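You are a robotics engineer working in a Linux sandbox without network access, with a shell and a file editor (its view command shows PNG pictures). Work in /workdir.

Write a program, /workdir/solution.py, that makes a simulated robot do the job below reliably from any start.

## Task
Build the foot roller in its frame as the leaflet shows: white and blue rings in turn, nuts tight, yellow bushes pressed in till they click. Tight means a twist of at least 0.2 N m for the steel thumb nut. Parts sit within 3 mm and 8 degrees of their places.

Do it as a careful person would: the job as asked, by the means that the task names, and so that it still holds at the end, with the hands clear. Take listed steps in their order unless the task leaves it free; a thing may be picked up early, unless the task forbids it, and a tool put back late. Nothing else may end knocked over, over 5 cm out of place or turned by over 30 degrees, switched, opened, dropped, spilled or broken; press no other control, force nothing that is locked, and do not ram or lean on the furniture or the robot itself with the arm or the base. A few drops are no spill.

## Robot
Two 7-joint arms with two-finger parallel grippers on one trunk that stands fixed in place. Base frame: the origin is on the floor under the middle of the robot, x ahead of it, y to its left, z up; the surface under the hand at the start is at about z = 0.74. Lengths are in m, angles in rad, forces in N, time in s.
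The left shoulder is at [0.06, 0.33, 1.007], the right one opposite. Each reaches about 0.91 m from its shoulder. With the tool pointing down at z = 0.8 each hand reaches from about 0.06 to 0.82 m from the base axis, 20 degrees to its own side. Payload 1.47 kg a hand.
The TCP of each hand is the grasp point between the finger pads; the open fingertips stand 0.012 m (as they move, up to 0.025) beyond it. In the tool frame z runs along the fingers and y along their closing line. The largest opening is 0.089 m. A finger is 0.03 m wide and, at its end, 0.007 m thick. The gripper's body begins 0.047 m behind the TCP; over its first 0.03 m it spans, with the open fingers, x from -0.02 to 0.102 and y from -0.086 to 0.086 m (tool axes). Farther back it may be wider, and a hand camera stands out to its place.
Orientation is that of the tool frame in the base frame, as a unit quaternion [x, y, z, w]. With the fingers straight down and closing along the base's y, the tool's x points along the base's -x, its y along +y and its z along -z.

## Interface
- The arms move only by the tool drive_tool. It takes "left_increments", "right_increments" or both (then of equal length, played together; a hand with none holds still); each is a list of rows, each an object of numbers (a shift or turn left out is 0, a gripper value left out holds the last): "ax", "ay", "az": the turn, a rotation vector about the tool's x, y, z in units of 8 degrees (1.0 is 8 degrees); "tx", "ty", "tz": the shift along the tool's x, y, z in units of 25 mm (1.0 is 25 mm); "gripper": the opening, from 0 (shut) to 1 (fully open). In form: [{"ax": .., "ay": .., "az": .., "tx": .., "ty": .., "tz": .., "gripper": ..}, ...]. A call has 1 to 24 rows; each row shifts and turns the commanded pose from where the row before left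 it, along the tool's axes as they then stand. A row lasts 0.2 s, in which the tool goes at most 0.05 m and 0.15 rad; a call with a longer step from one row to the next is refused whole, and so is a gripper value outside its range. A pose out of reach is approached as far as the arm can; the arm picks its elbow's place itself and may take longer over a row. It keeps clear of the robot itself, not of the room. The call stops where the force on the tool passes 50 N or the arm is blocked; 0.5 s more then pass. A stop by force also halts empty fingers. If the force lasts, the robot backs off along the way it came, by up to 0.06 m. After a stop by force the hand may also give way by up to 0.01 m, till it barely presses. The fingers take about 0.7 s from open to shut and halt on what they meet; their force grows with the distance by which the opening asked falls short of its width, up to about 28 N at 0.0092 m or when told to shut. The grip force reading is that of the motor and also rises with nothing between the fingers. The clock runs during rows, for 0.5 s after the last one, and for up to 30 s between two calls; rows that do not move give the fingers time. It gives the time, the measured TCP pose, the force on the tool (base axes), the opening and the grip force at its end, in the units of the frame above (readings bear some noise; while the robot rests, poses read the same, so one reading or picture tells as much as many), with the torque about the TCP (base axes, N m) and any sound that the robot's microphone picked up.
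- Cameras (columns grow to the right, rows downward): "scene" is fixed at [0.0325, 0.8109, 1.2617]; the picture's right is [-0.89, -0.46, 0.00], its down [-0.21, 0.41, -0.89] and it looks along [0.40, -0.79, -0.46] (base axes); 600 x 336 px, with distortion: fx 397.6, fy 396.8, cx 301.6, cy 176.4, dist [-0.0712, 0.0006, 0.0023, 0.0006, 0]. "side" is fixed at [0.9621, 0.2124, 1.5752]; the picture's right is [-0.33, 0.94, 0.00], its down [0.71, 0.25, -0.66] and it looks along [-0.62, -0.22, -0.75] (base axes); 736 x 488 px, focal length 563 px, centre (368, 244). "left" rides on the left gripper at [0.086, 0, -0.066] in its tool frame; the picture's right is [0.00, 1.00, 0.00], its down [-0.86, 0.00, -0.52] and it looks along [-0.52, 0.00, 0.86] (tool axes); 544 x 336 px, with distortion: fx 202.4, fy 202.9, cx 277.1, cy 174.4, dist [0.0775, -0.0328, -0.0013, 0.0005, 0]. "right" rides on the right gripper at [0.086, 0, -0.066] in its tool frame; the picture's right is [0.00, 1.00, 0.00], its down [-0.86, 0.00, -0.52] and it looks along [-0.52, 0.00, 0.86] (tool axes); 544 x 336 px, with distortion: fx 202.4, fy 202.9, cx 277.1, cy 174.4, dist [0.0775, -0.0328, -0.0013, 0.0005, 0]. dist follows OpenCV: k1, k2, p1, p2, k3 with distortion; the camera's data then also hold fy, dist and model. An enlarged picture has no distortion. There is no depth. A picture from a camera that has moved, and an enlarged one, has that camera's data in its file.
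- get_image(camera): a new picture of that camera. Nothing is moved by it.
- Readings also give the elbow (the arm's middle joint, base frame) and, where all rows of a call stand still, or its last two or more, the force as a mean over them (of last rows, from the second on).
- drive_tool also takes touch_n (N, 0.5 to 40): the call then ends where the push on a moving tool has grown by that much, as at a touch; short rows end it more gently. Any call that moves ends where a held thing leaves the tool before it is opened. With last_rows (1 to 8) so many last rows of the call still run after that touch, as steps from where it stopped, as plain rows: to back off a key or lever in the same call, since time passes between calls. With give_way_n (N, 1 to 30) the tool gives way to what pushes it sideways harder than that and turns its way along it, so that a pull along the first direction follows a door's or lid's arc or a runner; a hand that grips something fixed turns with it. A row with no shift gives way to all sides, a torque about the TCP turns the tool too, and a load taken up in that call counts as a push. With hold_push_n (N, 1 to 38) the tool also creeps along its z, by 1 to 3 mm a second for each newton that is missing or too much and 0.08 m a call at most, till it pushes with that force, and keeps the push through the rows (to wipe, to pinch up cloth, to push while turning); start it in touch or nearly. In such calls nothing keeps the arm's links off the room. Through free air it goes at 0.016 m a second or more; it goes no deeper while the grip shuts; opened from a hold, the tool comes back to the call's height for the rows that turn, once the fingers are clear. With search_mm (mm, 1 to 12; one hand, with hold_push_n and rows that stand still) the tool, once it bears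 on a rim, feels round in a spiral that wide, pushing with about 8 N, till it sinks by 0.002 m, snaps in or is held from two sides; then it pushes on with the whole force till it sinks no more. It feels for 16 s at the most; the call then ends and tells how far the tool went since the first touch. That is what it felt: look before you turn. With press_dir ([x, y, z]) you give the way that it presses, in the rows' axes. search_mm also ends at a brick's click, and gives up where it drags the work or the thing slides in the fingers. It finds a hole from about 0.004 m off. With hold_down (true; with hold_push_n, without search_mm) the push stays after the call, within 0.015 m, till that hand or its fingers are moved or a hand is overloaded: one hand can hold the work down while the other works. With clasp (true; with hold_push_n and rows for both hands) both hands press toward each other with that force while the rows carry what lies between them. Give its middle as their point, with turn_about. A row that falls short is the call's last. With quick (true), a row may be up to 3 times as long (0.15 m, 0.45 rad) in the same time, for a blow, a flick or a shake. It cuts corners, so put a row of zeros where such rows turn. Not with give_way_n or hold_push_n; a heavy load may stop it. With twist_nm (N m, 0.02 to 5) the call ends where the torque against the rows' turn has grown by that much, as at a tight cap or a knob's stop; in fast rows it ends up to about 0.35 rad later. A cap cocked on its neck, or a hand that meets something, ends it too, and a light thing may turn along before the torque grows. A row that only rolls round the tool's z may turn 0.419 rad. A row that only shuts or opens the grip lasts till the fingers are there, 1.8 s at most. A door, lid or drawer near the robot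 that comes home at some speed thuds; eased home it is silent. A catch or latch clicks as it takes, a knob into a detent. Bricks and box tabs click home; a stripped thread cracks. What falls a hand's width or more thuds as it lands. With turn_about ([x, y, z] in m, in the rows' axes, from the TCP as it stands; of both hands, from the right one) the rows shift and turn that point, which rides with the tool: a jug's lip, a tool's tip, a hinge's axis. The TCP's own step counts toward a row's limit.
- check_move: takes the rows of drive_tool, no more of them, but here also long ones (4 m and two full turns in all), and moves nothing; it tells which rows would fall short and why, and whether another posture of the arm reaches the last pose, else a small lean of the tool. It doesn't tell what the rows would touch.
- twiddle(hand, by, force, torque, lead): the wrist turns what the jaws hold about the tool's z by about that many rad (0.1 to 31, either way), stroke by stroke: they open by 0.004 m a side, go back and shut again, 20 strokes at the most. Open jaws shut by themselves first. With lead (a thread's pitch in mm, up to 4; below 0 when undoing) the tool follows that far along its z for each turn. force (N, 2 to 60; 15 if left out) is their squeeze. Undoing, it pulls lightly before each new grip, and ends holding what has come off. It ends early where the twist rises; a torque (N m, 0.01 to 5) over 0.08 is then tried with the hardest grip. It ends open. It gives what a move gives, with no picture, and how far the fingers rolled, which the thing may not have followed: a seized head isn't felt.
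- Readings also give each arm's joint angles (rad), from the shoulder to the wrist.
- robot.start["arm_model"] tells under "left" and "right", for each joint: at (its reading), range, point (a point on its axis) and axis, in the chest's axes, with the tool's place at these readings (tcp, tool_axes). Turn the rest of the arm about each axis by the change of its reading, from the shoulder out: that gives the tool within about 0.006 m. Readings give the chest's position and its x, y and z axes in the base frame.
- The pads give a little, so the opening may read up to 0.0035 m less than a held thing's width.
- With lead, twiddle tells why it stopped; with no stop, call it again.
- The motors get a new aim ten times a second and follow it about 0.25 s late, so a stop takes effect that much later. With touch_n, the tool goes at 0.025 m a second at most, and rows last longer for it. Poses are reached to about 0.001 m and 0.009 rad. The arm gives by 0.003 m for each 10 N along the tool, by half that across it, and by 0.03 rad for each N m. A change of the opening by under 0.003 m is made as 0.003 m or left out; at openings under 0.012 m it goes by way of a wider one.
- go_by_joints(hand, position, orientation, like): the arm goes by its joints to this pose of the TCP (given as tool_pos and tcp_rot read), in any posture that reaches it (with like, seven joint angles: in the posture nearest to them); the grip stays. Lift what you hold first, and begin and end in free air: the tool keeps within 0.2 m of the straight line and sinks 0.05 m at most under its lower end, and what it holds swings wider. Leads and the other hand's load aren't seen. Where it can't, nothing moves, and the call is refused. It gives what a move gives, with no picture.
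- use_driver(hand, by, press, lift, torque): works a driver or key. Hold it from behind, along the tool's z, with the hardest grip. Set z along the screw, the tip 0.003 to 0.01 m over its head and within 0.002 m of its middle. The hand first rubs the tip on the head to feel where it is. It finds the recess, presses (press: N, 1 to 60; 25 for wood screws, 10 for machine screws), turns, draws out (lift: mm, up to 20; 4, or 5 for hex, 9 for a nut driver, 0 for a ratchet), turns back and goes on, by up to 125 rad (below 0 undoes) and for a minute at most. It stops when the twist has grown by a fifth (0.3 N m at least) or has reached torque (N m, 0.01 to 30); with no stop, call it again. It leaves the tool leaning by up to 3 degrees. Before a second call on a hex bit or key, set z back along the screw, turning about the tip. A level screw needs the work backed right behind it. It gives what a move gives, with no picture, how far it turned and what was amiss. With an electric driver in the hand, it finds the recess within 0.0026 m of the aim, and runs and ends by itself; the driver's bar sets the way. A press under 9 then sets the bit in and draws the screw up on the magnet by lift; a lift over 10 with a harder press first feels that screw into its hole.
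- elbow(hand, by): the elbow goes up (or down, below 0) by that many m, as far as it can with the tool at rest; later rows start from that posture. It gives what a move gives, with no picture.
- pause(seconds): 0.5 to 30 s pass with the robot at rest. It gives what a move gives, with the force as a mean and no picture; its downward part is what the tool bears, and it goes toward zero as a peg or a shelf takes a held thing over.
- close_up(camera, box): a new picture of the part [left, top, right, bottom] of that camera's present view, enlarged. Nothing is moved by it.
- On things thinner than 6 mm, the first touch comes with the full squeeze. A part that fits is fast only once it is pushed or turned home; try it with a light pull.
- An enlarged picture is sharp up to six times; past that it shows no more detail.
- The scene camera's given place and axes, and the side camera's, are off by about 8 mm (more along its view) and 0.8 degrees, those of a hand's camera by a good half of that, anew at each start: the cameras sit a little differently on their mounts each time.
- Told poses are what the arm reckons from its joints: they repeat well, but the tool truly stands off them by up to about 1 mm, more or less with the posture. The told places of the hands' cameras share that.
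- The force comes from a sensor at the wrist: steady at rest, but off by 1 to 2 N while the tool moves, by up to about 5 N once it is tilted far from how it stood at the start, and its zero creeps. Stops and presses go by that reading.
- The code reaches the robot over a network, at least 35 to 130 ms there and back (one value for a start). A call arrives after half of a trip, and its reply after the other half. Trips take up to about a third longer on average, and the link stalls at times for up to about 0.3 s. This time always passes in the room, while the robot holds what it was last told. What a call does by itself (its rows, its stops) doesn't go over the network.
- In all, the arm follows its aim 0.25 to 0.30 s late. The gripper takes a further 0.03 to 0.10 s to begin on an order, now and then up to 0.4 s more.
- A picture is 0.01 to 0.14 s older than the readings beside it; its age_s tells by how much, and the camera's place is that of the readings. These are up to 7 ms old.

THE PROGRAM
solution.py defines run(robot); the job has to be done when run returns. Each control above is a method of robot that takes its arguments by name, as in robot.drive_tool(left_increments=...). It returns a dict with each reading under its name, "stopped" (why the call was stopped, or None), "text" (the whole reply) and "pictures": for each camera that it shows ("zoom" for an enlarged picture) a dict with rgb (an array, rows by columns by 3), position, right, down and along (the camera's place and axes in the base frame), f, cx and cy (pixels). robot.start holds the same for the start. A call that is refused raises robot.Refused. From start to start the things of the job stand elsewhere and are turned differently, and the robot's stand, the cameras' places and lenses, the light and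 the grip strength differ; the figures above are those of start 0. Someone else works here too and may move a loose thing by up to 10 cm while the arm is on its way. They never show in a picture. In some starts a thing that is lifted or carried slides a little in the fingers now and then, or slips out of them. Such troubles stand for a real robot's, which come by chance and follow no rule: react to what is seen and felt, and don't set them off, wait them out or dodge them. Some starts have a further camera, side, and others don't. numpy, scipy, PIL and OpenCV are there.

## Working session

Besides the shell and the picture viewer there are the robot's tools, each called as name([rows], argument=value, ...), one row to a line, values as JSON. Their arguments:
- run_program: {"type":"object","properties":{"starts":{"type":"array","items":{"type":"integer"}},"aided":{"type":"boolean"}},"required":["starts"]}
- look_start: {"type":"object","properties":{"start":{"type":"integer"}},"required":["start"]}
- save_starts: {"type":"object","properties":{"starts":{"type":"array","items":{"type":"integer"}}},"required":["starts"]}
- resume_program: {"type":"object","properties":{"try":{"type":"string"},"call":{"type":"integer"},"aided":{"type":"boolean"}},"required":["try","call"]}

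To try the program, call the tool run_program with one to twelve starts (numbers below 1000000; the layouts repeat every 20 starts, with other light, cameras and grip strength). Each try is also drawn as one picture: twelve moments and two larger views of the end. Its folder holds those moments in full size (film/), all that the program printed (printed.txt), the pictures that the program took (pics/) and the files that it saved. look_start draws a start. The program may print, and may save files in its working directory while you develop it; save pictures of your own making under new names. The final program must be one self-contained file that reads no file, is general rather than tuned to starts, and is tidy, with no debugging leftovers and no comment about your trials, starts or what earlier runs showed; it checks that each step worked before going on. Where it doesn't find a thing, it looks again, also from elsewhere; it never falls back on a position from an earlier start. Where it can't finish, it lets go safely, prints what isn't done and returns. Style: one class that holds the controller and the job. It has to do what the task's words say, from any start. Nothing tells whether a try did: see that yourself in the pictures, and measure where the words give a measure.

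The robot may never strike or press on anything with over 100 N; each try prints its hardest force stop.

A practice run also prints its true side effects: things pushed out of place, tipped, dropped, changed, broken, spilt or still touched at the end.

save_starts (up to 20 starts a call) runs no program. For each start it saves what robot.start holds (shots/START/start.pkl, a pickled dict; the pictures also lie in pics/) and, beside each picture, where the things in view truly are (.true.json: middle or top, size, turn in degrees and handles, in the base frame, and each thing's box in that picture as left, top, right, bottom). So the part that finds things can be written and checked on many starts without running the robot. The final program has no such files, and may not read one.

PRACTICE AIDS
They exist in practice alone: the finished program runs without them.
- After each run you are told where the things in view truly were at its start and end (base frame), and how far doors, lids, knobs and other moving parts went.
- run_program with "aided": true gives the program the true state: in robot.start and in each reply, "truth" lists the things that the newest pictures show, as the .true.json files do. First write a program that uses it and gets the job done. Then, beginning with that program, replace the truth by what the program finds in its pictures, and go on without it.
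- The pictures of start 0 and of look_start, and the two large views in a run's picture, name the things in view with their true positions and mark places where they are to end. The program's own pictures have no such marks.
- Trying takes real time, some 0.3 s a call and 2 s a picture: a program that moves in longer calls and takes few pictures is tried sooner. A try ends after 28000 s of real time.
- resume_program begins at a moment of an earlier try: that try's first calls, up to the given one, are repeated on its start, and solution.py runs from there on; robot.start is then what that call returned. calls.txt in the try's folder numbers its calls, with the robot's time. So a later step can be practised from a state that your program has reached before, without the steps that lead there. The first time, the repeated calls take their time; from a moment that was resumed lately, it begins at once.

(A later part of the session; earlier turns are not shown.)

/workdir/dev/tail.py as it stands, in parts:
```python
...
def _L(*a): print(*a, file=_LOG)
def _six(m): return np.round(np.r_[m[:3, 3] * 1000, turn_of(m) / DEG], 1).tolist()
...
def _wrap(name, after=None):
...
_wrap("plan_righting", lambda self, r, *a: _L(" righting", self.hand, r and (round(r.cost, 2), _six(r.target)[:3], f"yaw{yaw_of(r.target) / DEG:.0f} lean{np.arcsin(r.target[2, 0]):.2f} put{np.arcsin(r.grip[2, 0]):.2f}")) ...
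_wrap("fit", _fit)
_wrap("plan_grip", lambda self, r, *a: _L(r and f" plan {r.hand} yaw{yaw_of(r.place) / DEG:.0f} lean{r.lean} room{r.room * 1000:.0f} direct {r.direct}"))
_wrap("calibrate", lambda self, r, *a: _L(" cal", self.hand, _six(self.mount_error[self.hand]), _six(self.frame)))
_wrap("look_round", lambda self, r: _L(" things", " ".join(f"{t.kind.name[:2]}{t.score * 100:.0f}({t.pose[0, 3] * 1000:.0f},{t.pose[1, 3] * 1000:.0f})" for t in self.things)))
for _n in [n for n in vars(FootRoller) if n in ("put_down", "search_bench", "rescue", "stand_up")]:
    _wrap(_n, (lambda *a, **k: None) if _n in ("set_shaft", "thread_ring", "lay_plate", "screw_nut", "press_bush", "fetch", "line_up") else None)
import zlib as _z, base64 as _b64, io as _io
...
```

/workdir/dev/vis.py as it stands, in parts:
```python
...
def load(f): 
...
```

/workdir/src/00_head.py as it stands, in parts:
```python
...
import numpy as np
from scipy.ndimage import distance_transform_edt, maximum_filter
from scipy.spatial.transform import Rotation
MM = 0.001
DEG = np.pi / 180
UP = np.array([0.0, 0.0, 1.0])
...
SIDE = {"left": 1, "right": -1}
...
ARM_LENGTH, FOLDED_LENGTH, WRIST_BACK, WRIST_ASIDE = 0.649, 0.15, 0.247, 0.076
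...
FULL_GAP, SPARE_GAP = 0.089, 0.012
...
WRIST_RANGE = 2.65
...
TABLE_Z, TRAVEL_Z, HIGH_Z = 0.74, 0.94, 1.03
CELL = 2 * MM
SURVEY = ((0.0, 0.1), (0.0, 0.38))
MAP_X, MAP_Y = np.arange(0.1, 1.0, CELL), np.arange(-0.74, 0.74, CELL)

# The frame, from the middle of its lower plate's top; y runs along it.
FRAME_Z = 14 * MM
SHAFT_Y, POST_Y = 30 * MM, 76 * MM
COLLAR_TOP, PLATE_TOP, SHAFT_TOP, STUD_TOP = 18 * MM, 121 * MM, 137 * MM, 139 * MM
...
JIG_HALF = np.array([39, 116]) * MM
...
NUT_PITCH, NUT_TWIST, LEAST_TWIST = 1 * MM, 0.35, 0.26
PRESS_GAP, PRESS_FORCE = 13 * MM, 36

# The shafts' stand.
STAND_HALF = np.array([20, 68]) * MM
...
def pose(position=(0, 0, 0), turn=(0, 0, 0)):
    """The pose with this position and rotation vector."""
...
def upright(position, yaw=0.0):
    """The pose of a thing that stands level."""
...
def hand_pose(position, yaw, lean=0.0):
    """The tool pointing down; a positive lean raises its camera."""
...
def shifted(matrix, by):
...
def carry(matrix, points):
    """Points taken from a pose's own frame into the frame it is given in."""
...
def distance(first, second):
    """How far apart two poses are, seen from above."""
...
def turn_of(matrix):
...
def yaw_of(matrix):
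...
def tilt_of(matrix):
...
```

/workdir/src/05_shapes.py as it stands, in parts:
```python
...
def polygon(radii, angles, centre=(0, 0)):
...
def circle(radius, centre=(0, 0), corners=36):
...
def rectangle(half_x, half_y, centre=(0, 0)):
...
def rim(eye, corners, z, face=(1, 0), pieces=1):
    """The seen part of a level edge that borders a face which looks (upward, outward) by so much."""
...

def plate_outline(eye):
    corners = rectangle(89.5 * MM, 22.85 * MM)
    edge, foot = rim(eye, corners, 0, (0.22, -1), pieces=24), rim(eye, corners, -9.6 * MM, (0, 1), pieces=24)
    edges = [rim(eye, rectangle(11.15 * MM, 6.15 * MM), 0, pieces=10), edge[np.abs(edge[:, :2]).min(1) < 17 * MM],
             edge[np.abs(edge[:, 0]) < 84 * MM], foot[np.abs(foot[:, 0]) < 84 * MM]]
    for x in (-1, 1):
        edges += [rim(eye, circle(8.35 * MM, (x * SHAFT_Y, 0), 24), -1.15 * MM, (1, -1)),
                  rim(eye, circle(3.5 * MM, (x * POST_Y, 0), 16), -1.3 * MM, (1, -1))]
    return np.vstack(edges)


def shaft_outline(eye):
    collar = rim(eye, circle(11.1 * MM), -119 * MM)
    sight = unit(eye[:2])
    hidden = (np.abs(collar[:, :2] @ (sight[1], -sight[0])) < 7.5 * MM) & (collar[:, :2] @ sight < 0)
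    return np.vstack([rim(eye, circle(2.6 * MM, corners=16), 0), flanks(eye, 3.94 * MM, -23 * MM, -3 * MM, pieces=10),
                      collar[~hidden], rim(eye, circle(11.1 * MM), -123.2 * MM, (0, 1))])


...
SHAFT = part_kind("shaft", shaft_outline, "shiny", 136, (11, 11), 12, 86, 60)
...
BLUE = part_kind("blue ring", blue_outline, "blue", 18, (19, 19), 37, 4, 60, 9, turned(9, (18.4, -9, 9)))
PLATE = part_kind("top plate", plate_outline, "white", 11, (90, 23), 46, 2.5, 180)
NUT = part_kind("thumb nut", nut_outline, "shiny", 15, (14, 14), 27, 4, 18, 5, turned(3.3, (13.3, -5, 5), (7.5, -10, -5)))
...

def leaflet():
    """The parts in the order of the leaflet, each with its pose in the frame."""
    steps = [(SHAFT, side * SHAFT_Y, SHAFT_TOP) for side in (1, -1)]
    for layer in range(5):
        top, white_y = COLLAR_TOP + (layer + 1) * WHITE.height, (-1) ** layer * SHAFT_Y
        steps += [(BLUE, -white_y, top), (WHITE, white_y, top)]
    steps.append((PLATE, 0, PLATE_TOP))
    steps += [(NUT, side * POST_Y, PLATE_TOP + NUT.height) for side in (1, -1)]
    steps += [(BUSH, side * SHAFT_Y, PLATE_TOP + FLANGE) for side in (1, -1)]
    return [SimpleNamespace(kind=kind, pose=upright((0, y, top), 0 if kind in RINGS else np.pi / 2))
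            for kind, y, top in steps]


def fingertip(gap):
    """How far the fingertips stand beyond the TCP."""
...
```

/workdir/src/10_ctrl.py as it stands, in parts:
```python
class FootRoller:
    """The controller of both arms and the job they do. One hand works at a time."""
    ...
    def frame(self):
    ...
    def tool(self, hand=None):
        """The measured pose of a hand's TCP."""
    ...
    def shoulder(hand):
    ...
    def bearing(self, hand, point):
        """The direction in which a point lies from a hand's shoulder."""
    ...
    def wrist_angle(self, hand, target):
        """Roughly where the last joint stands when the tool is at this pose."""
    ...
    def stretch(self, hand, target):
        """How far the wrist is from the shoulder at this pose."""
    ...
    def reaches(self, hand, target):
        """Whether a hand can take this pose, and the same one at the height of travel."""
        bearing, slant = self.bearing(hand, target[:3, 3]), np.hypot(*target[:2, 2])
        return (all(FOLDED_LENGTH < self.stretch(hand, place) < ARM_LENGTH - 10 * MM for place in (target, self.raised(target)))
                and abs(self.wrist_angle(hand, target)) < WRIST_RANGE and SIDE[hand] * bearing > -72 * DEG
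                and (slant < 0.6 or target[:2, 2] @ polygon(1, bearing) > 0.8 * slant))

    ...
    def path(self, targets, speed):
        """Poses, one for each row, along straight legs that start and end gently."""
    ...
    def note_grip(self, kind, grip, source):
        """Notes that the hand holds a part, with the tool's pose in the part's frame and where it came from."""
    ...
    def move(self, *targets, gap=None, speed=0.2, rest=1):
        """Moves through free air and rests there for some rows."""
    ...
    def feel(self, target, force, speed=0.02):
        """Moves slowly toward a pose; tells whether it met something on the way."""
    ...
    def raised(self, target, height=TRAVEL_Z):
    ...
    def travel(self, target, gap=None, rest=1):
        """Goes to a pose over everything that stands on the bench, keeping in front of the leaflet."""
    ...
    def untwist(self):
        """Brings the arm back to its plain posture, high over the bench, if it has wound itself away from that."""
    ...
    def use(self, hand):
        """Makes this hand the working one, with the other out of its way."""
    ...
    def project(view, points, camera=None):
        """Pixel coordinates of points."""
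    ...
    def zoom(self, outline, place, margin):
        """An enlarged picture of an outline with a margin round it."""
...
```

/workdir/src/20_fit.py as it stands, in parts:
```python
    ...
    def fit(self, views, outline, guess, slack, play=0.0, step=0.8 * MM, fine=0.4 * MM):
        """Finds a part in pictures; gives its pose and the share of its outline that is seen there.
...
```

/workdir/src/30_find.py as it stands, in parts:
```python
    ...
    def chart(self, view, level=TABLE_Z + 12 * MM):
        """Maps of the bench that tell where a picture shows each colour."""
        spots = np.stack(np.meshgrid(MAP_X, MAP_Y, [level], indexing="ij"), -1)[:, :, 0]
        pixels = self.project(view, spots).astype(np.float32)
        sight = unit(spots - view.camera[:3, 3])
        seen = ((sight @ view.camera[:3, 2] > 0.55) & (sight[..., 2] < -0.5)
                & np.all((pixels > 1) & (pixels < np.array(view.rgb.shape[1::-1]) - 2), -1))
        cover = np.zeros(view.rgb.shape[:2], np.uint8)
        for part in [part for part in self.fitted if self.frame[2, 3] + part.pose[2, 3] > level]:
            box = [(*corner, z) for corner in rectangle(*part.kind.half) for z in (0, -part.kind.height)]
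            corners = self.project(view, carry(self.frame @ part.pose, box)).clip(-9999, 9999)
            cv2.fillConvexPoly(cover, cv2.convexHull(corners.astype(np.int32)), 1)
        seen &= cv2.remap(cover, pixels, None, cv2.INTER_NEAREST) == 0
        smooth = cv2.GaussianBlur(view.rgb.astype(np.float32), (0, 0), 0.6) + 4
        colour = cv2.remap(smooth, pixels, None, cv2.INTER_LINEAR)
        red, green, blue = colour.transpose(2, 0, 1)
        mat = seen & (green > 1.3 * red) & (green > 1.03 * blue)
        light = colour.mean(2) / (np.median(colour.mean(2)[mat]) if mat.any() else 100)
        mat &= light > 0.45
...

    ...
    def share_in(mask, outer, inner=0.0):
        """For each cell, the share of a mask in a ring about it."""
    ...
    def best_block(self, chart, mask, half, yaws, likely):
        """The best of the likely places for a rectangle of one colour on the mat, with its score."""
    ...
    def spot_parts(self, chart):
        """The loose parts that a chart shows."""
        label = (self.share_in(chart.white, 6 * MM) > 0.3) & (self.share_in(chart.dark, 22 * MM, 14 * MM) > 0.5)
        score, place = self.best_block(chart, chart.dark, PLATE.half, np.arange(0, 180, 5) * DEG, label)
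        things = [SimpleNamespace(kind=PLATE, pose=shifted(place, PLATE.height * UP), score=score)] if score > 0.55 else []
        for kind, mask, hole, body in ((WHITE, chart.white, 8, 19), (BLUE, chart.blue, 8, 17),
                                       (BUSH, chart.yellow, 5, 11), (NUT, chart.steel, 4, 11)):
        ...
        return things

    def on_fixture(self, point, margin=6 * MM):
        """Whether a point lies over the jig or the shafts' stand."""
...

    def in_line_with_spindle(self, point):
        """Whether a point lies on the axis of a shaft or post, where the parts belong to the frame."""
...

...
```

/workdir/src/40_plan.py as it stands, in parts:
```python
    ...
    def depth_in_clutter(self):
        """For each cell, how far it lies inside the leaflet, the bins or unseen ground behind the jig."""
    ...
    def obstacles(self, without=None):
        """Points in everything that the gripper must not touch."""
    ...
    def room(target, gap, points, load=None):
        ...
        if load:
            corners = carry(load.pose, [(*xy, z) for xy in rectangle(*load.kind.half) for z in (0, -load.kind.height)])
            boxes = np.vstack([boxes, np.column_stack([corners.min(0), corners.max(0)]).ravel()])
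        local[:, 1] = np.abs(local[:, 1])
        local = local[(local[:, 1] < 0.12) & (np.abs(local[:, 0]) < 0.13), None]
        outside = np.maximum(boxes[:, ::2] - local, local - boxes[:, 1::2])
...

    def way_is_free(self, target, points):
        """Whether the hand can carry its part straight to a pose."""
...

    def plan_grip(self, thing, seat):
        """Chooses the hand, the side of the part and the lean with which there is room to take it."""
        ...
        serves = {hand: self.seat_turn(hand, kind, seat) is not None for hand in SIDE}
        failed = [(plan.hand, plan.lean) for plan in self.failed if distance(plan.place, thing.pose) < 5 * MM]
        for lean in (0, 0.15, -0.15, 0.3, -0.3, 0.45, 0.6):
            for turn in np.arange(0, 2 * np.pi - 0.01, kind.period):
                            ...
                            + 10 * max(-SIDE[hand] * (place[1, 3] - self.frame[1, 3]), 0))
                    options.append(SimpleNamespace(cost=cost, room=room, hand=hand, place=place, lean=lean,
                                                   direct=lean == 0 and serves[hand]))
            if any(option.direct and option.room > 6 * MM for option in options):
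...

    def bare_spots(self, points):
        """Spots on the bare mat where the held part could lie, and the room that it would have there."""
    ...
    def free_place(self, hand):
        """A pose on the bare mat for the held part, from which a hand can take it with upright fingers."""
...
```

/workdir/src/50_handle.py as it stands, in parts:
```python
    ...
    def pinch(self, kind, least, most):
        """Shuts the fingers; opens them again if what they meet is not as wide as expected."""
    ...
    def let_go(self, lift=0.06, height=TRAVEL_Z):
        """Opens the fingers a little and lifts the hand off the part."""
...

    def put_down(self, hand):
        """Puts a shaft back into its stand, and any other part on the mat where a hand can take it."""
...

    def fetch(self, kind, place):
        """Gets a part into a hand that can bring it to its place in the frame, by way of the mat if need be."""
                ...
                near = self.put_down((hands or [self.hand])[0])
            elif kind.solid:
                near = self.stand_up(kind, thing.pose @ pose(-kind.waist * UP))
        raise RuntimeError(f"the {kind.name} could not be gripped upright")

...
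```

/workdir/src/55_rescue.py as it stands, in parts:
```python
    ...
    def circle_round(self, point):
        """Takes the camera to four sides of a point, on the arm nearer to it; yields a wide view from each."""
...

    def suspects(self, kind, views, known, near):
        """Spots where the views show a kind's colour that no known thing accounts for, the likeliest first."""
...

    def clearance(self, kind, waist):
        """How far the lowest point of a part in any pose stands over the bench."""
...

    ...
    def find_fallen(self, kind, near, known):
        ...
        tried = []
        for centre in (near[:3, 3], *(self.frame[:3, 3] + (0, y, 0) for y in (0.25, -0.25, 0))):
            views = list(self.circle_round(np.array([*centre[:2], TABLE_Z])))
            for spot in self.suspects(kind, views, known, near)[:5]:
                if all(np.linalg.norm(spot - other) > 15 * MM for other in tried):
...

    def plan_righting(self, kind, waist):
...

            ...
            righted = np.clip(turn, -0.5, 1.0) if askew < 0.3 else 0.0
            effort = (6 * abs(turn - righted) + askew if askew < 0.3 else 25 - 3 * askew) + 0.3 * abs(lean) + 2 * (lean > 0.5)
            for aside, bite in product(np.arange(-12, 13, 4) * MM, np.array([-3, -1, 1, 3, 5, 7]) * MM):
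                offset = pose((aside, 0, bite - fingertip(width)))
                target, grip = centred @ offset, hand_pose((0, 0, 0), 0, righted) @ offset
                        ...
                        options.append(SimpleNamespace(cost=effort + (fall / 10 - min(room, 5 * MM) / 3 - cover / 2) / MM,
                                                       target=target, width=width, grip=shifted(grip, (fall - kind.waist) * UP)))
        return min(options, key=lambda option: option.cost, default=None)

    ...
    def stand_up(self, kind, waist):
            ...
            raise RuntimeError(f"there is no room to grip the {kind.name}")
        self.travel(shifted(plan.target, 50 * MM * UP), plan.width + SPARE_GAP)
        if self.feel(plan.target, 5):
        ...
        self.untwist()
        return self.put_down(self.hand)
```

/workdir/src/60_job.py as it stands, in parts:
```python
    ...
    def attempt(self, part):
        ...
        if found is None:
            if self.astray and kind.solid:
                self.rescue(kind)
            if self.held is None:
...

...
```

View /workdir/dev/t1.png

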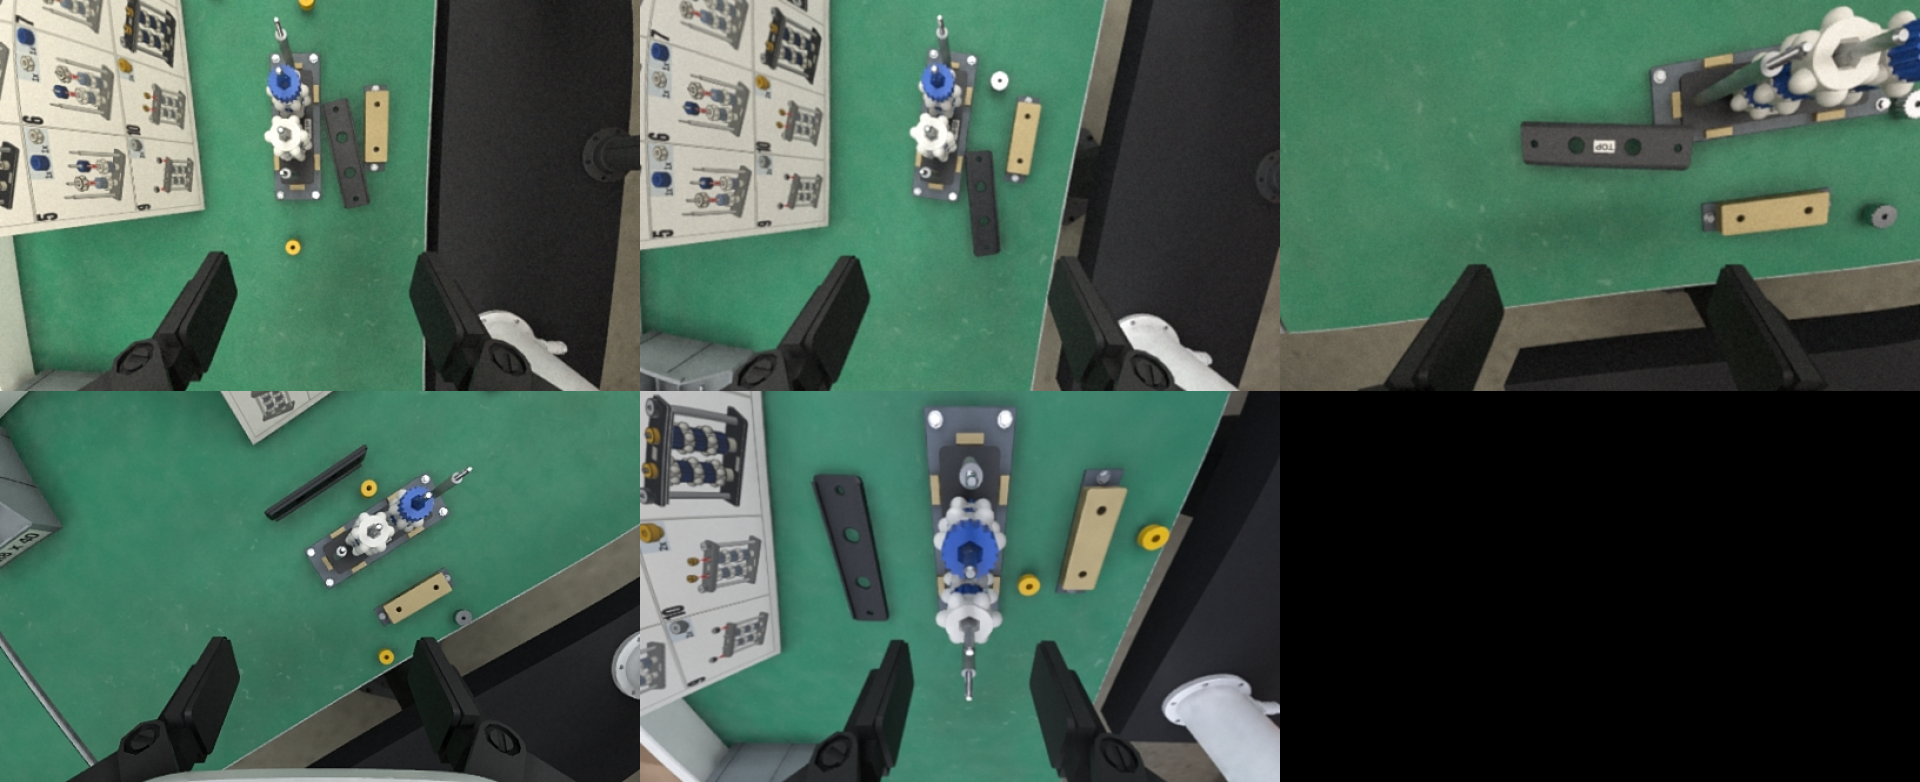

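```bash
cd /workdir; rm -rf dev/src_before_plate; cp -r src dev/src_before_plate; python3 - <<'E'
import sys; sys.path.insert(0,'/workdir/dev'); from ed import *
sub('00_head.py',"distance_transform_edt, maximum_filter","distance_transform_edt, label, maximum_filter")
sub('00_head.py',"""MAP_X, MAP_Y = np.arange(0.1, 1.0, CELL), np.arange(-0.74, 0.74, CELL)
""","""MAP_X, MAP_Y = np.arange(0.1, 1.0, CELL), np.arange(-0.74, 0.74, CELL)
MAP = np.stack(np.meshgrid(MAP_X, MAP_Y, [0.0], indexing="ij"), -1)[:, :, 0]
""")
sub('00_head.py',"""PRESS_GAP, PRESS_FORCE = 13 * MM, 36
""","""PRESS_GAP, PRESS_FORCE = 13 * MM, 36
FLIP_ALONG, FLIP_LEAN = 60 * MM, 1.05
""")
cut('05_shapes.py','def plate_outline','def shaft_outline','''def slab_outline(eye):
    """The plate without its label, from above or below."""
    if eye[2] < -5.5 * MM:
        return slab_outline(eye * (1, 1, -1) - 11 * MM * UP) * (1, 1, -1, 1, 1, -1) - (0, 0, 11 * MM, 0, 0, 0)
    corners = rectangle(89.5 * MM, 22.85 * MM)
    edge, foot = rim(eye, corners, 0, (0.22, -1), pieces=24), rim(eye, corners, -9.6 * MM, (0, 1), pieces=24)
    edges = [edge[np.abs(edge[:, :2]).min(1) < 17 * MM], edge[np.abs(edge[:, 0]) < 84 * MM],
             foot[np.abs(foot[:, 0]) < 84 * MM]]
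    for x in (-1, 1):
        edges += [rim(eye, circle(8.35 * MM, (x * SHAFT_Y, 0), 24), -1.15 * MM, (1, -1)),
                  rim(eye, circle(3.5 * MM, (x * POST_Y, 0), 16), -1.3 * MM, (1, -1))]
    return np.vstack(edges)


def plate_outline(eye):
    return np.vstack([slab_outline(eye), rim(eye, rectangle(11.15 * MM, 6.15 * MM), 0, pieces=10)])


''')
sub('05_shapes.py','''def leaflet():''','''def corners_of(kind):
    """The corners of the box round a part."""
    return [(*corner, z) for corner in rectangle(*kind.half) for z in (0, -kind.height)]


def tipped_plate(roll=0.0, pitch=0.0):
    """The plate's pose over a spot on the mat when it is turned so about its middle and touches the mat."""
    place = pose(turn=(roll, pitch, 0)) @ pose(PLATE.height / 2 * UP)
    return shifted(place, -carry(place, corners_of(PLATE))[:, 2].min() * UP)


def plate_grip(along, lean, on_edge=False):
    """The tool's pose over the spot where a plate lies, or stands on its edge, that it grips."""
    height = (31 if on_edge else 1.5) * MM + 15 * MM * abs(np.sin(lean))
    return hand_pose((along, 0, height), 0, lean) @ pose(-fingertip(PLATE.height if on_edge else PLATE.width) * UP)


def leaflet():''')
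sub('05_shapes.py','plate_outline, "white", 11','plate_outline, "dark", 11')
sub('10_ctrl.py','''        return (all(FOLDED_LENGTH < self.stretch(hand, place) < ARM_LENGTH - 10 * MM for place in (target, self.raised(target)))
                and abs(self.wrist_angle(hand, target)) < WRIST_RANGE and SIDE[hand] * bearing > -72 * DEG
                and (slant < 0.6 or target[:2, 2] @ polygon(1, bearing) > 0.8 * slant))''','''        stretches = [self.stretch(hand, place) for place in (target, self.raised(target))]
        return (FOLDED_LENGTH < min(stretches) and max(stretches) < ARM_LENGTH - 10 * MM
                and abs(self.wrist_angle(hand, target)) < WRIST_RANGE and SIDE[hand] * bearing > -72 * DEG
                and (slant < 0.6 or np.sign(target[2, 0]) * target[:2, 2] @ polygon(1, bearing) > 0.8 * slant))''')
sub('30_find.py','''        spots = np.stack(np.meshgrid(MAP_X, MAP_Y, [level], indexing="ij"), -1)[:, :, 0]
''','''        spots = MAP + level * UP
''')
sub('30_find.py','''            box = [(*corner, z) for corner in rectangle(*part.kind.half) for z in (0, -part.kind.height)]
            corners = self.project(view, carry(self.frame @ part.pose, box)).clip(-9999, 9999)
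''','''            corners = self.project(view, carry(self.frame @ part.pose, corners_of(part.kind))).clip(-9999, 9999)
''')
sub('30_find.py','''        label = (self.share_in(chart.white, 6 * MM) > 0.3) & (self.share_in(chart.dark, 22 * MM, 14 * MM) > 0.5)
        score, place = self.best_block(chart, chart.dark, PLATE.half, np.arange(0, 180, 5) * DEG, label)
        things = [SimpleNamespace(kind=PLATE, pose=shifted(place, PLATE.height * UP), score=score)] if score > 0.55 else []
''','''        marked = (self.share_in(chart.white, 6 * MM) > 0.3) & (self.share_in(chart.dark, 22 * MM, 14 * MM) > 0.5)
        score, place = self.best_block(chart, chart.dark, PLATE.half, np.arange(0, 180, 5) * DEG, marked)
        things = [SimpleNamespace(kind=PLATE, pose=place @ tipped_plate(), score=score)] if score > 0.55 else []
''')
cut('30_find.py','    def on_fixture','    def in_line_with_spindle','''    def on_fixture(self, points, margin=6 * MM):
        """Whether points lie over the jig or the shafts' stand."""
        return np.any([np.all(np.abs(carry(np.linalg.inv(place), points)[..., :2]) < half + margin, -1)
                       for place, half in ((self.frame, JIG_HALF), (self.stand, STAND_HALF)) if place is not None], 0)

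''')
sub('40_plan.py','''            corners = carry(load.pose, [(*xy, z) for xy in rectangle(*load.kind.half) for z in (0, -load.kind.height)])
''','''            corners = carry(load.pose, corners_of(load.kind))
''')
sub('40_plan.py','''(np.abs(local[:, 0]) < 0.13), None]''','''(np.abs(local[:, 0]) < 0.19), None]''')
sub('40_plan.py','''        failed = [(plan.hand, plan.lean) for plan in self.failed if distance(plan.place, thing.pose) < 5 * MM]
''','''        failed = [(plan.hand, plan.lean) for plan in self.failed if distance(plan.target, thing.pose) < 30 * MM]
''')
sub('40_plan.py','''                    options.append(SimpleNamespace(cost=cost, room=room, hand=hand, place=place, lean=lean,
                                                   direct=lean == 0 and serves[hand]))''','''                    options.append(SimpleNamespace(cost=cost, room=room, hand=hand, place=place, target=target,
                                                   lean=lean, direct=lean == 0 and serves[hand]))''')
sub('40_plan.py','''    def plan_grip(self, thing, seat):''','''    def failures(self, hand, target):
        """How often a hand has tried in vain to grip at about this pose."""
        return sum(plan.hand == hand and distance(plan.target, target) < 15 * MM
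                   and np.linalg.norm(turn_of(np.linalg.inv(plan.target) @ target)) < 0.35 for plan in self.failed)

    def plan_grip(self, thing, seat):''')
cut('50_handle.py','    def put_down','    def fetch','''    def leave_at(self, place):
        """Brings the held part over a pose on the bench, lowers it till it bears and lets go."""
        target = place @ np.linalg.inv(self.held.pose)
        over = shifted(target, 35 * MM * UP)
        if self.way_is_free(over, self.obstacles()):
            self.move(over)
        else:
            self.travel(over)
        self.feel(shifted(target, -3 * MM * UP), 3)
        self.let_go()

    def put_down(self, hand):
        """Puts a shaft back into its stand, and any other part on the mat where a hand can take it."""
        kind = self.held.kind
        place = self.held.source if kind is SHAFT else self.free_place(hand)
        self.leave_at(place)
        self.things.append(SimpleNamespace(kind=kind, pose=place, score=0.8))
        return place

''')
sub('50_handle.py','''            elif kind.solid:
''','''            elif kind is PLATE:
                near = self.settle_plate(thing.pose)
            elif kind is not SHAFT:
''')
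cut('55_rescue.py','    def suspects','    def clearance','''    def sweep(self, near):
        """Yields wide views from four sides: of where a part fell, then of the rest of the bench."""
        for centre in (near[:3, 3], *(self.frame[:3, 3] + (0, y, 0) for y in (0.25, -0.25, 0))):
            yield list(self.circle_round(np.array([*centre[:2], TABLE_Z])))

    def open_bench(self):
        """The cells of the map that belong to the mat or to what lies on it."""
        bench = cv2.morphologyEx(self.mat.astype(np.uint8), cv2.MORPH_CLOSE, np.ones((51, 51), np.uint8)) > 0
        return self.share_in(bench & (self.depth_in_clutter() == 0), 8 * MM) > 0.99

    def votes(self, kind, views, level=TABLE_Z + 12 * MM):
        """For each cell, the share of the views that show a kind's colour there."""
        charts = [self.chart(view, level) for view in views]
        return sum(getattr(chart, kind.colour) for chart in charts) / sum(chart.seen for chart in charts).clip(2)

    def suspects(self, kind, views, known, near):
        """Spots where the views show a kind's colour that no known thing accounts for, the likeliest first."""
        on_bench, found = self.open_bench(), []
        for thing in known:
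            on_bench &= np.linalg.norm(MAP[..., :2] - thing.pose[:2, 3], axis=2) > thing.kind.half[1] + 3 * MM
        on_frame = np.all(np.abs(carry(np.linalg.inv(self.frame), MAP)[..., :2]) < PLATE.half[::-1] + 5 * MM, 2)
        for level, area in ((TABLE_Z + 12 * MM, on_bench), (self.frame[2, 3] + PLATE_TOP + 10 * MM, on_frame)):
            scores = cv2.GaussianBlur(self.share_in(self.votes(kind, views, level) * area, 11 * MM), (0, 0), 2)
            for row, col in np.argwhere((scores > 0.2) & (scores == maximum_filter(scores, 15))):
                spot = (MAP_X[row], MAP_Y[col], level)
                found.append((distance(pose(spot), near) + 0.3 * self.on_fixture(spot) - scores[row, col], spot))
        return [np.array(spot) for _, spot in sorted(found) if not self.in_line_with_spindle(spot)]

''')
sub('55_rescue.py','''        for centre in (near[:3, 3], *(self.frame[:3, 3] + (0, y, 0) for y in (0.25, -0.25, 0))):
            views = list(self.circle_round(np.array([*centre[:2], TABLE_Z])))
            for spot in self.suspects(kind''','''        for views in self.sweep(near):
            for spot in self.suspects(kind''')
sub('55_rescue.py','''+ 0.3 * abs(lean) + 2 * (lean > 0.5)
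''','''+ 0.3 * abs(lean) + 2 * (lean > 0.5)
            effort += 10 * self.failures(self.hand, centred @ pose(-fingertip(width) * UP))
''')
sub('55_rescue.py','''target=target, width=width, grip=''','''hand=self.hand, lean=lean, target=target, width=width, grip=''')
cut('55_rescue.py','''        self.travel(shifted(plan.target, 50 * MM * UP)''','''        return self.put_down(self.hand)''','''        self.pick_up(kind, plan)
''')
s=open('/workdir/src/55_rescue.py').read()
s+='''
    def pick_up(self, kind, plan):
        """Feels down to a fallen part, as deeply as what it lies on allows, grips it and lifts it."""
        self.use(plan.hand)
        self.failed.append(plan)
        self.travel(self.raised(plan.target), plan.width + SPARE_GAP)
        if self.feel(plan.target, 5):
            if self.tool()[2, 3] > plan.target[2, 3] + 12 * MM:
                raise RuntimeError(f"the hand met something over the {kind.name}")
            self.move(shifted(self.tool(), 2 * MM * UP))
        self.pinch(kind, min(kind.height, plan.width) - 8 * MM, plan.width + 5 * MM)
        self.note_grip(kind, plan.grip, None)
        self.failed.clear()
        self.move(shifted(self.aim, 35 * MM * UP), speed=0.08)
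        self.untwist()
'''
open('/workdir/src/55_rescue.py','w').write(s)
open('/workdir/src/57_plate.py','w').write('''
    # ------------------------------------------------------------------ a fallen plate

    def find_fallen_plate(self, near):
        """The pose of the plate's upper face, whichever that is, or of one face if it stands on its long edge."""
        for views in self.sweep(near):
            patches = label((self.votes(PLATE, views) > 0.6) & self.open_bench() & ~self.on_fixture(MAP))[0]
            sizes = np.bincount(patches.ravel())
            for patch in [MAP[patches == index] for index in np.argsort(-sizes)[1:3] if sizes[index] > 200]:
                way = np.linalg.svd(patch - patch.mean(0), full_matrices=False)[2][0]
                spot = upright(patch.mean(0) + (TABLE_Z + 5 * MM) * UP, np.arctan2(way[1], way[0]))
                close = [self.zoom(slab_outline, spot @ tipped_plate(), 30 * MM) for _ in self.circle_round(spot[:3, 3])]
                fits = [self.fit(close, slab_outline, spot @ tipped_plate(roll), slack, step=3.5 * MM, fine=MM)
                        for roll, slack in ((0, (30 * MM, 12 * MM, 12 * MM, 0.35, 0.2, 0.1)),
                                            (np.pi / 2, (30 * MM, 10 * MM, 12 * MM, 0.2, 0.1, 0.1)))]
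                best = max(fits, key=lambda seen: seen.share)
                if best.share > 0.45:
                    return best.pose
        self.astray = None
        raise RuntimeError("the fallen top plate was not found")

    def open_place(self, tipped):
        """A pose in which to leave the held plate, tipped so, on the open mat and lengthwise to the arm."""
        points, home = self.obstacles(), self.shoulder(self.hand) + (0.46, 0, 0)
        spots, clear = self.bare_spots(points)
        for spot in spots[np.argsort(np.linalg.norm(spots - home, axis=1) - 4 * np.minimum(clear, 0.06))]:
            ground = upright(spot - PLATE.height * UP, self.bearing(self.hand, spot) + np.pi)
            for place in (ground @ tipped, ground @ upright((0, 0, 0), np.pi) @ tipped):
                targets = (place @ np.linalg.inv(self.held.pose), ground @ plate_grip(FLIP_ALONG, FLIP_LEAN))
                if all(self.reaches(self.hand, target) and self.room(target, FULL_GAP, points) > 8 * MM
                       for target in targets):
                    return place
        raise RuntimeError("there is no free place for the top plate")

    def settle_plate(self, face, upside_down=False):
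        """Moves the plate into the open. Where it has to come onto another side, it is let down past its balance."""
        self.things = [thing for thing in self.things if thing.kind is not PLATE]
        on_edge, points, options = tilt_of(face) > 45 * DEG, self.obstacles(), []
        from_plate, width = np.linalg.inv(tipped_plate(on_edge * np.pi / 2)), PLATE.height if on_edge else PLATE.width
        for hand, turn, along, lean in product(SIDE, (0, np.pi), np.linspace(-1, 1, 9) * FLIP_ALONG,
                                               (0, 0.3, -0.3, 0.6, 0.85, FLIP_LEAN)):
            grip = plate_grip(along, lean, on_edge)
            target = face @ from_plate @ upright((0, 0, 0), turn) @ grip
            room = self.room(target, width + SPARE_GAP, points) if self.reaches(hand, target) else -1
            flips = upside_down and (along, lean) == (FLIP_ALONG, FLIP_LEAN)
            cost = (abs(along) / 0.03 + 3 * abs(lean) - min(room, 6 * MM) / MM + (hand != self.hand)
                    + 10 * self.failures(hand, target) - 20 * flips)
            if room > -2 * MM:
                options.append(SimpleNamespace(cost=cost, hand=hand, lean=lean, target=target, width=width,
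                                               grip=from_plate @ grip, flips=flips))
        if not options:
            raise RuntimeError("there is no room to grip the top plate")
        plan = min(options, key=lambda option: option.cost)
        self.pick_up(PLATE, plan)
        self.move(self.raised(self.aim))
        tipped = shifted(tipped_plate(0, -105 * DEG), (67 * MM, 0, 0)) if plan.flips else tipped_plate(on_edge * 65 * DEG)
        place = self.open_place(tipped)
        self.leave_at(place)
        return place

    def rescue_plate(self):
        """Finds the plate that has gone astray and sees to it that it lies flat on the mat with its label up."""
        for _ in range(6):
            face = self.find_fallen_plate(self.astray.pose)
            flat = tilt_of(face) < 3 * DEG and face[2, 3] < self.frame[2, 3] - FRAME_Z + PLATE.height + 2 * MM
            if flat and any(thing.kind is PLATE and distance(thing.pose, face) < 20 * MM for thing in self.things):
                self.astray = None
                return
            self.settle_plate(face, upside_down=flat)
        raise RuntimeError("the top plate does not stay flat with its label up")
''')
sub('60_job.py','''            if self.astray and kind.solid:
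''','''            if self.astray and kind is PLATE:
                self.rescue_plate()
            elif self.astray and kind is not SHAFT:
''')
E
tail -30 src/55_rescue.py | head -18; python3 - <<'E'
s=open('/workdir/dev/tail.py').read()
s=s.replace('"rescue", "stand_up")]','"rescue", "stand_up", "rescue_plate", "settle_plate")]')
s=s.replace('_wrap("fit", _fit)','''_wrap("fit", _fit)
_wrap("open_place", lambda self, r, *a: _L(" open_place", self.hand, _six(r), "tool", _six(r @ np.linalg.inv(self.held.pose))))
_pu = FootRoller.pick_up
def _pu2(self, kind, plan):
    _L(" pick_up", plan.hand, round(plan.cost, 1), _six(plan.target)[:3], f"yaw{yaw_of(plan.target) / DEG:.0f} lean{plan.lean} flips {getattr(plan, 'flips', None)}"); return _pu(self, kind, plan)
FootRoller.pick_up = _pu2''')
open('/workdir/dev/tail.py','w').write(s)
E
cat > dev/x8.py <<'E'
def _PRE(job):
    """Drops the plate again and again from the height, with a tilt, and lets the program recover it."""
    rng = np.random.default_rng(_SEED + int(job.robot.start["pictures"]["left"]["rgb"].sum()) % 100000 if "left" in job.robot.start.get("pictures", {}) else _SEED)
    real, count = job.robot._r, [0]
    globals()["TRIES"] = _TIMES + 8
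    class Dropper:
        start, Refused = real.start, real.Refused
        def __getattr__(s, n): return getattr(real, n)
        def drive_tool(s, **k):
            import sys
            names = [sys._getframe(i).f_code.co_name for i in range(1, 7)]
            rows = k.get(job.hand + "_increments")
            if job.held and job.held.kind is PLATE and "bring" in names and "travel" in names and len(rows) > 7 and count[0] < _TIMES:
                count[0] += 1
                at = int(rng.uniform(0.3, 0.8) * len(rows))
                rows[at]["gripper"] = (job.held.kind.width + 0.004) / FULL_GAP
                k[job.hand + "_increments"] = rows[:at + 4]
                st = dict(real.drive_tool(**k)); st["stopped"] = "injected: the held thing left the tool"
                return st
            return real.drive_tool(**k)
    job.robot._r = Dropper()
    full = leaflet()
    globals()["leaflet"] = lambda: full[:13]
_SEED, _TIMES = 1, 4
E
dev/mk.sh with dev/x8.py
```

```text
                return
            self.stand_up(kind, waist)
        raise RuntimeError(f"the {kind.name} does not stay upright")

    def stand_up(self, kind, waist):
        """Takes a fallen part and puts it on the mat as nearly upright as one grip allows."""
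        self.forget(waist)
        plan = self.plan_righting(kind, waist)
        if plan is None:
            self.use(OTHER[self.hand])
            plan = self.plan_righting(kind, waist)
        if plan is None:
            raise RuntimeError(f"there is no room to grip the {kind.name}")
        self.pick_up(kind, plan)
        return self.put_down(self.hand)

    def pick_up(self, kind, plan):
        """Feels down to a fallen part, as deeply as what it lies on allows, grips it and lifts it."""
1617 solution.py
```

```bash
cd /workdir; ls; ls dev; wc -l src/*.py; cat dev/mk.sh; cat dev/x8.py; ls runs | tail -20
```

```text
__pycache__
dev
pics
runs
shots
solution.py
src
start0
base.py
cal1.py
cal2.py
cals.pkl
d0right.npy
dims.py
dumpdata.py
ed.py
el.py
fits.py
gdraw.py
lay.png
lay.py
layouts.pkl
layouts.py
leaf.png
lg.sh
m0.png
m1.png
m1.py
m2.png
m2.py
m3.png
m4.png
mk.sh
mont.py
mv.py
o
off.py
reach.py
rect.py
rs.sh
sh.py
src_019
src_before_plate
src_before_shaft
src_shaft_wip
st.py
stitch.py
sus.py
t1.png
t2.png
t_cal.py
t_dims.py
t_dims2.py
t_dims3.py
t_find.py
t_leaf.py
t_sh.py
tail.py
tcal.py
tex.py
tile.py
vis.py
x1.py
x2.py
x3.py
x4.py
x5.py
x6.py
x7.py
x8.py
xg.py
  118 src/00_head.py
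  205 src/05_shapes.py
  234 src/10_ctrl.py
  107 src/20_fit.py
  150 src/30_find.py
  106 src/40_plan.py
  161 src/50_handle.py
  141 src/55_rescue.py
   70 src/57_plate.py
  198 src/60_job.py
 1490 total
#!/bin/bash
# mk.sh [final | resume RUNPREFIX CALL [extra.py] | with extra.py]
cd /workdir; if [ "$1" = final ]; then cat src/*.py > solution.py; else cat src/*.py dev/tail.py > solution.py; fi
if [ "$1" = resume ]; then echo "_STATE, _FIRST = '$(base64 -w0 $(ls -d runs/$2*|head -1)/state$(printf %03d $3).z)', $3" >> solution.py; [ -n "$4" ] && cat $4 >> solution.py; fi
if [ "$1" = with ]; then cat $2 >> solution.py; fi
python3 -m py_compile solution.py && wc -l solution.py
def _PRE(job):
    """Drops the plate again and again from the height, with a tilt, and lets the program recover it."""
    rng = np.random.default_rng(_SEED + int(job.robot.start["pictures"]["left"]["rgb"].sum()) % 100000 if "left" in job.robot.start.get("pictures", {}) else _SEED)
    real, count = job.robot._r, [0]
    globals()["TRIES"] = _TIMES + 8
    class Dropper:
        start, Refused = real.start, real.Refused
        def __getattr__(s, n): return getattr(real, n)
        def drive_tool(s, **k):
            import sys
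            names = [sys._getframe(i).f_code.co_name for i in range(1, 7)]
            rows = k.get(job.hand + "_increments")
            if job.held and job.held.kind is PLATE and "bring" in names and "travel" in names and len(rows) > 7 and count[0] < _TIMES:
                count[0] += 1
                at = int(rng.uniform(0.3, 0.8) * len(rows))
                rows[at]["gripper"] = (job.held.kind.width + 0.004) / FULL_GAP
                k[job.hand + "_increments"] = rows[:at + 4]
                st = dict(real.drive_tool(**k)); st["stopped"] = "injected: the held thing left the tool"
                return st
            return real.drive_tool(**k)
    job.robot._r = Dropper()
    full = leaflet()
    globals()["leaflet"] = lambda: full[:13]
_SEED, _TIMES = 1, 4
029_start2
029_start3
029_start4
029_start5
029_start6
029_start7
030_start100
030_start101
030_start102
030_start103
030_start104
030_start105
030_start106
030_start107
030_start108
030_start109
030_start110
030_start111
031_start0
032_start0
```

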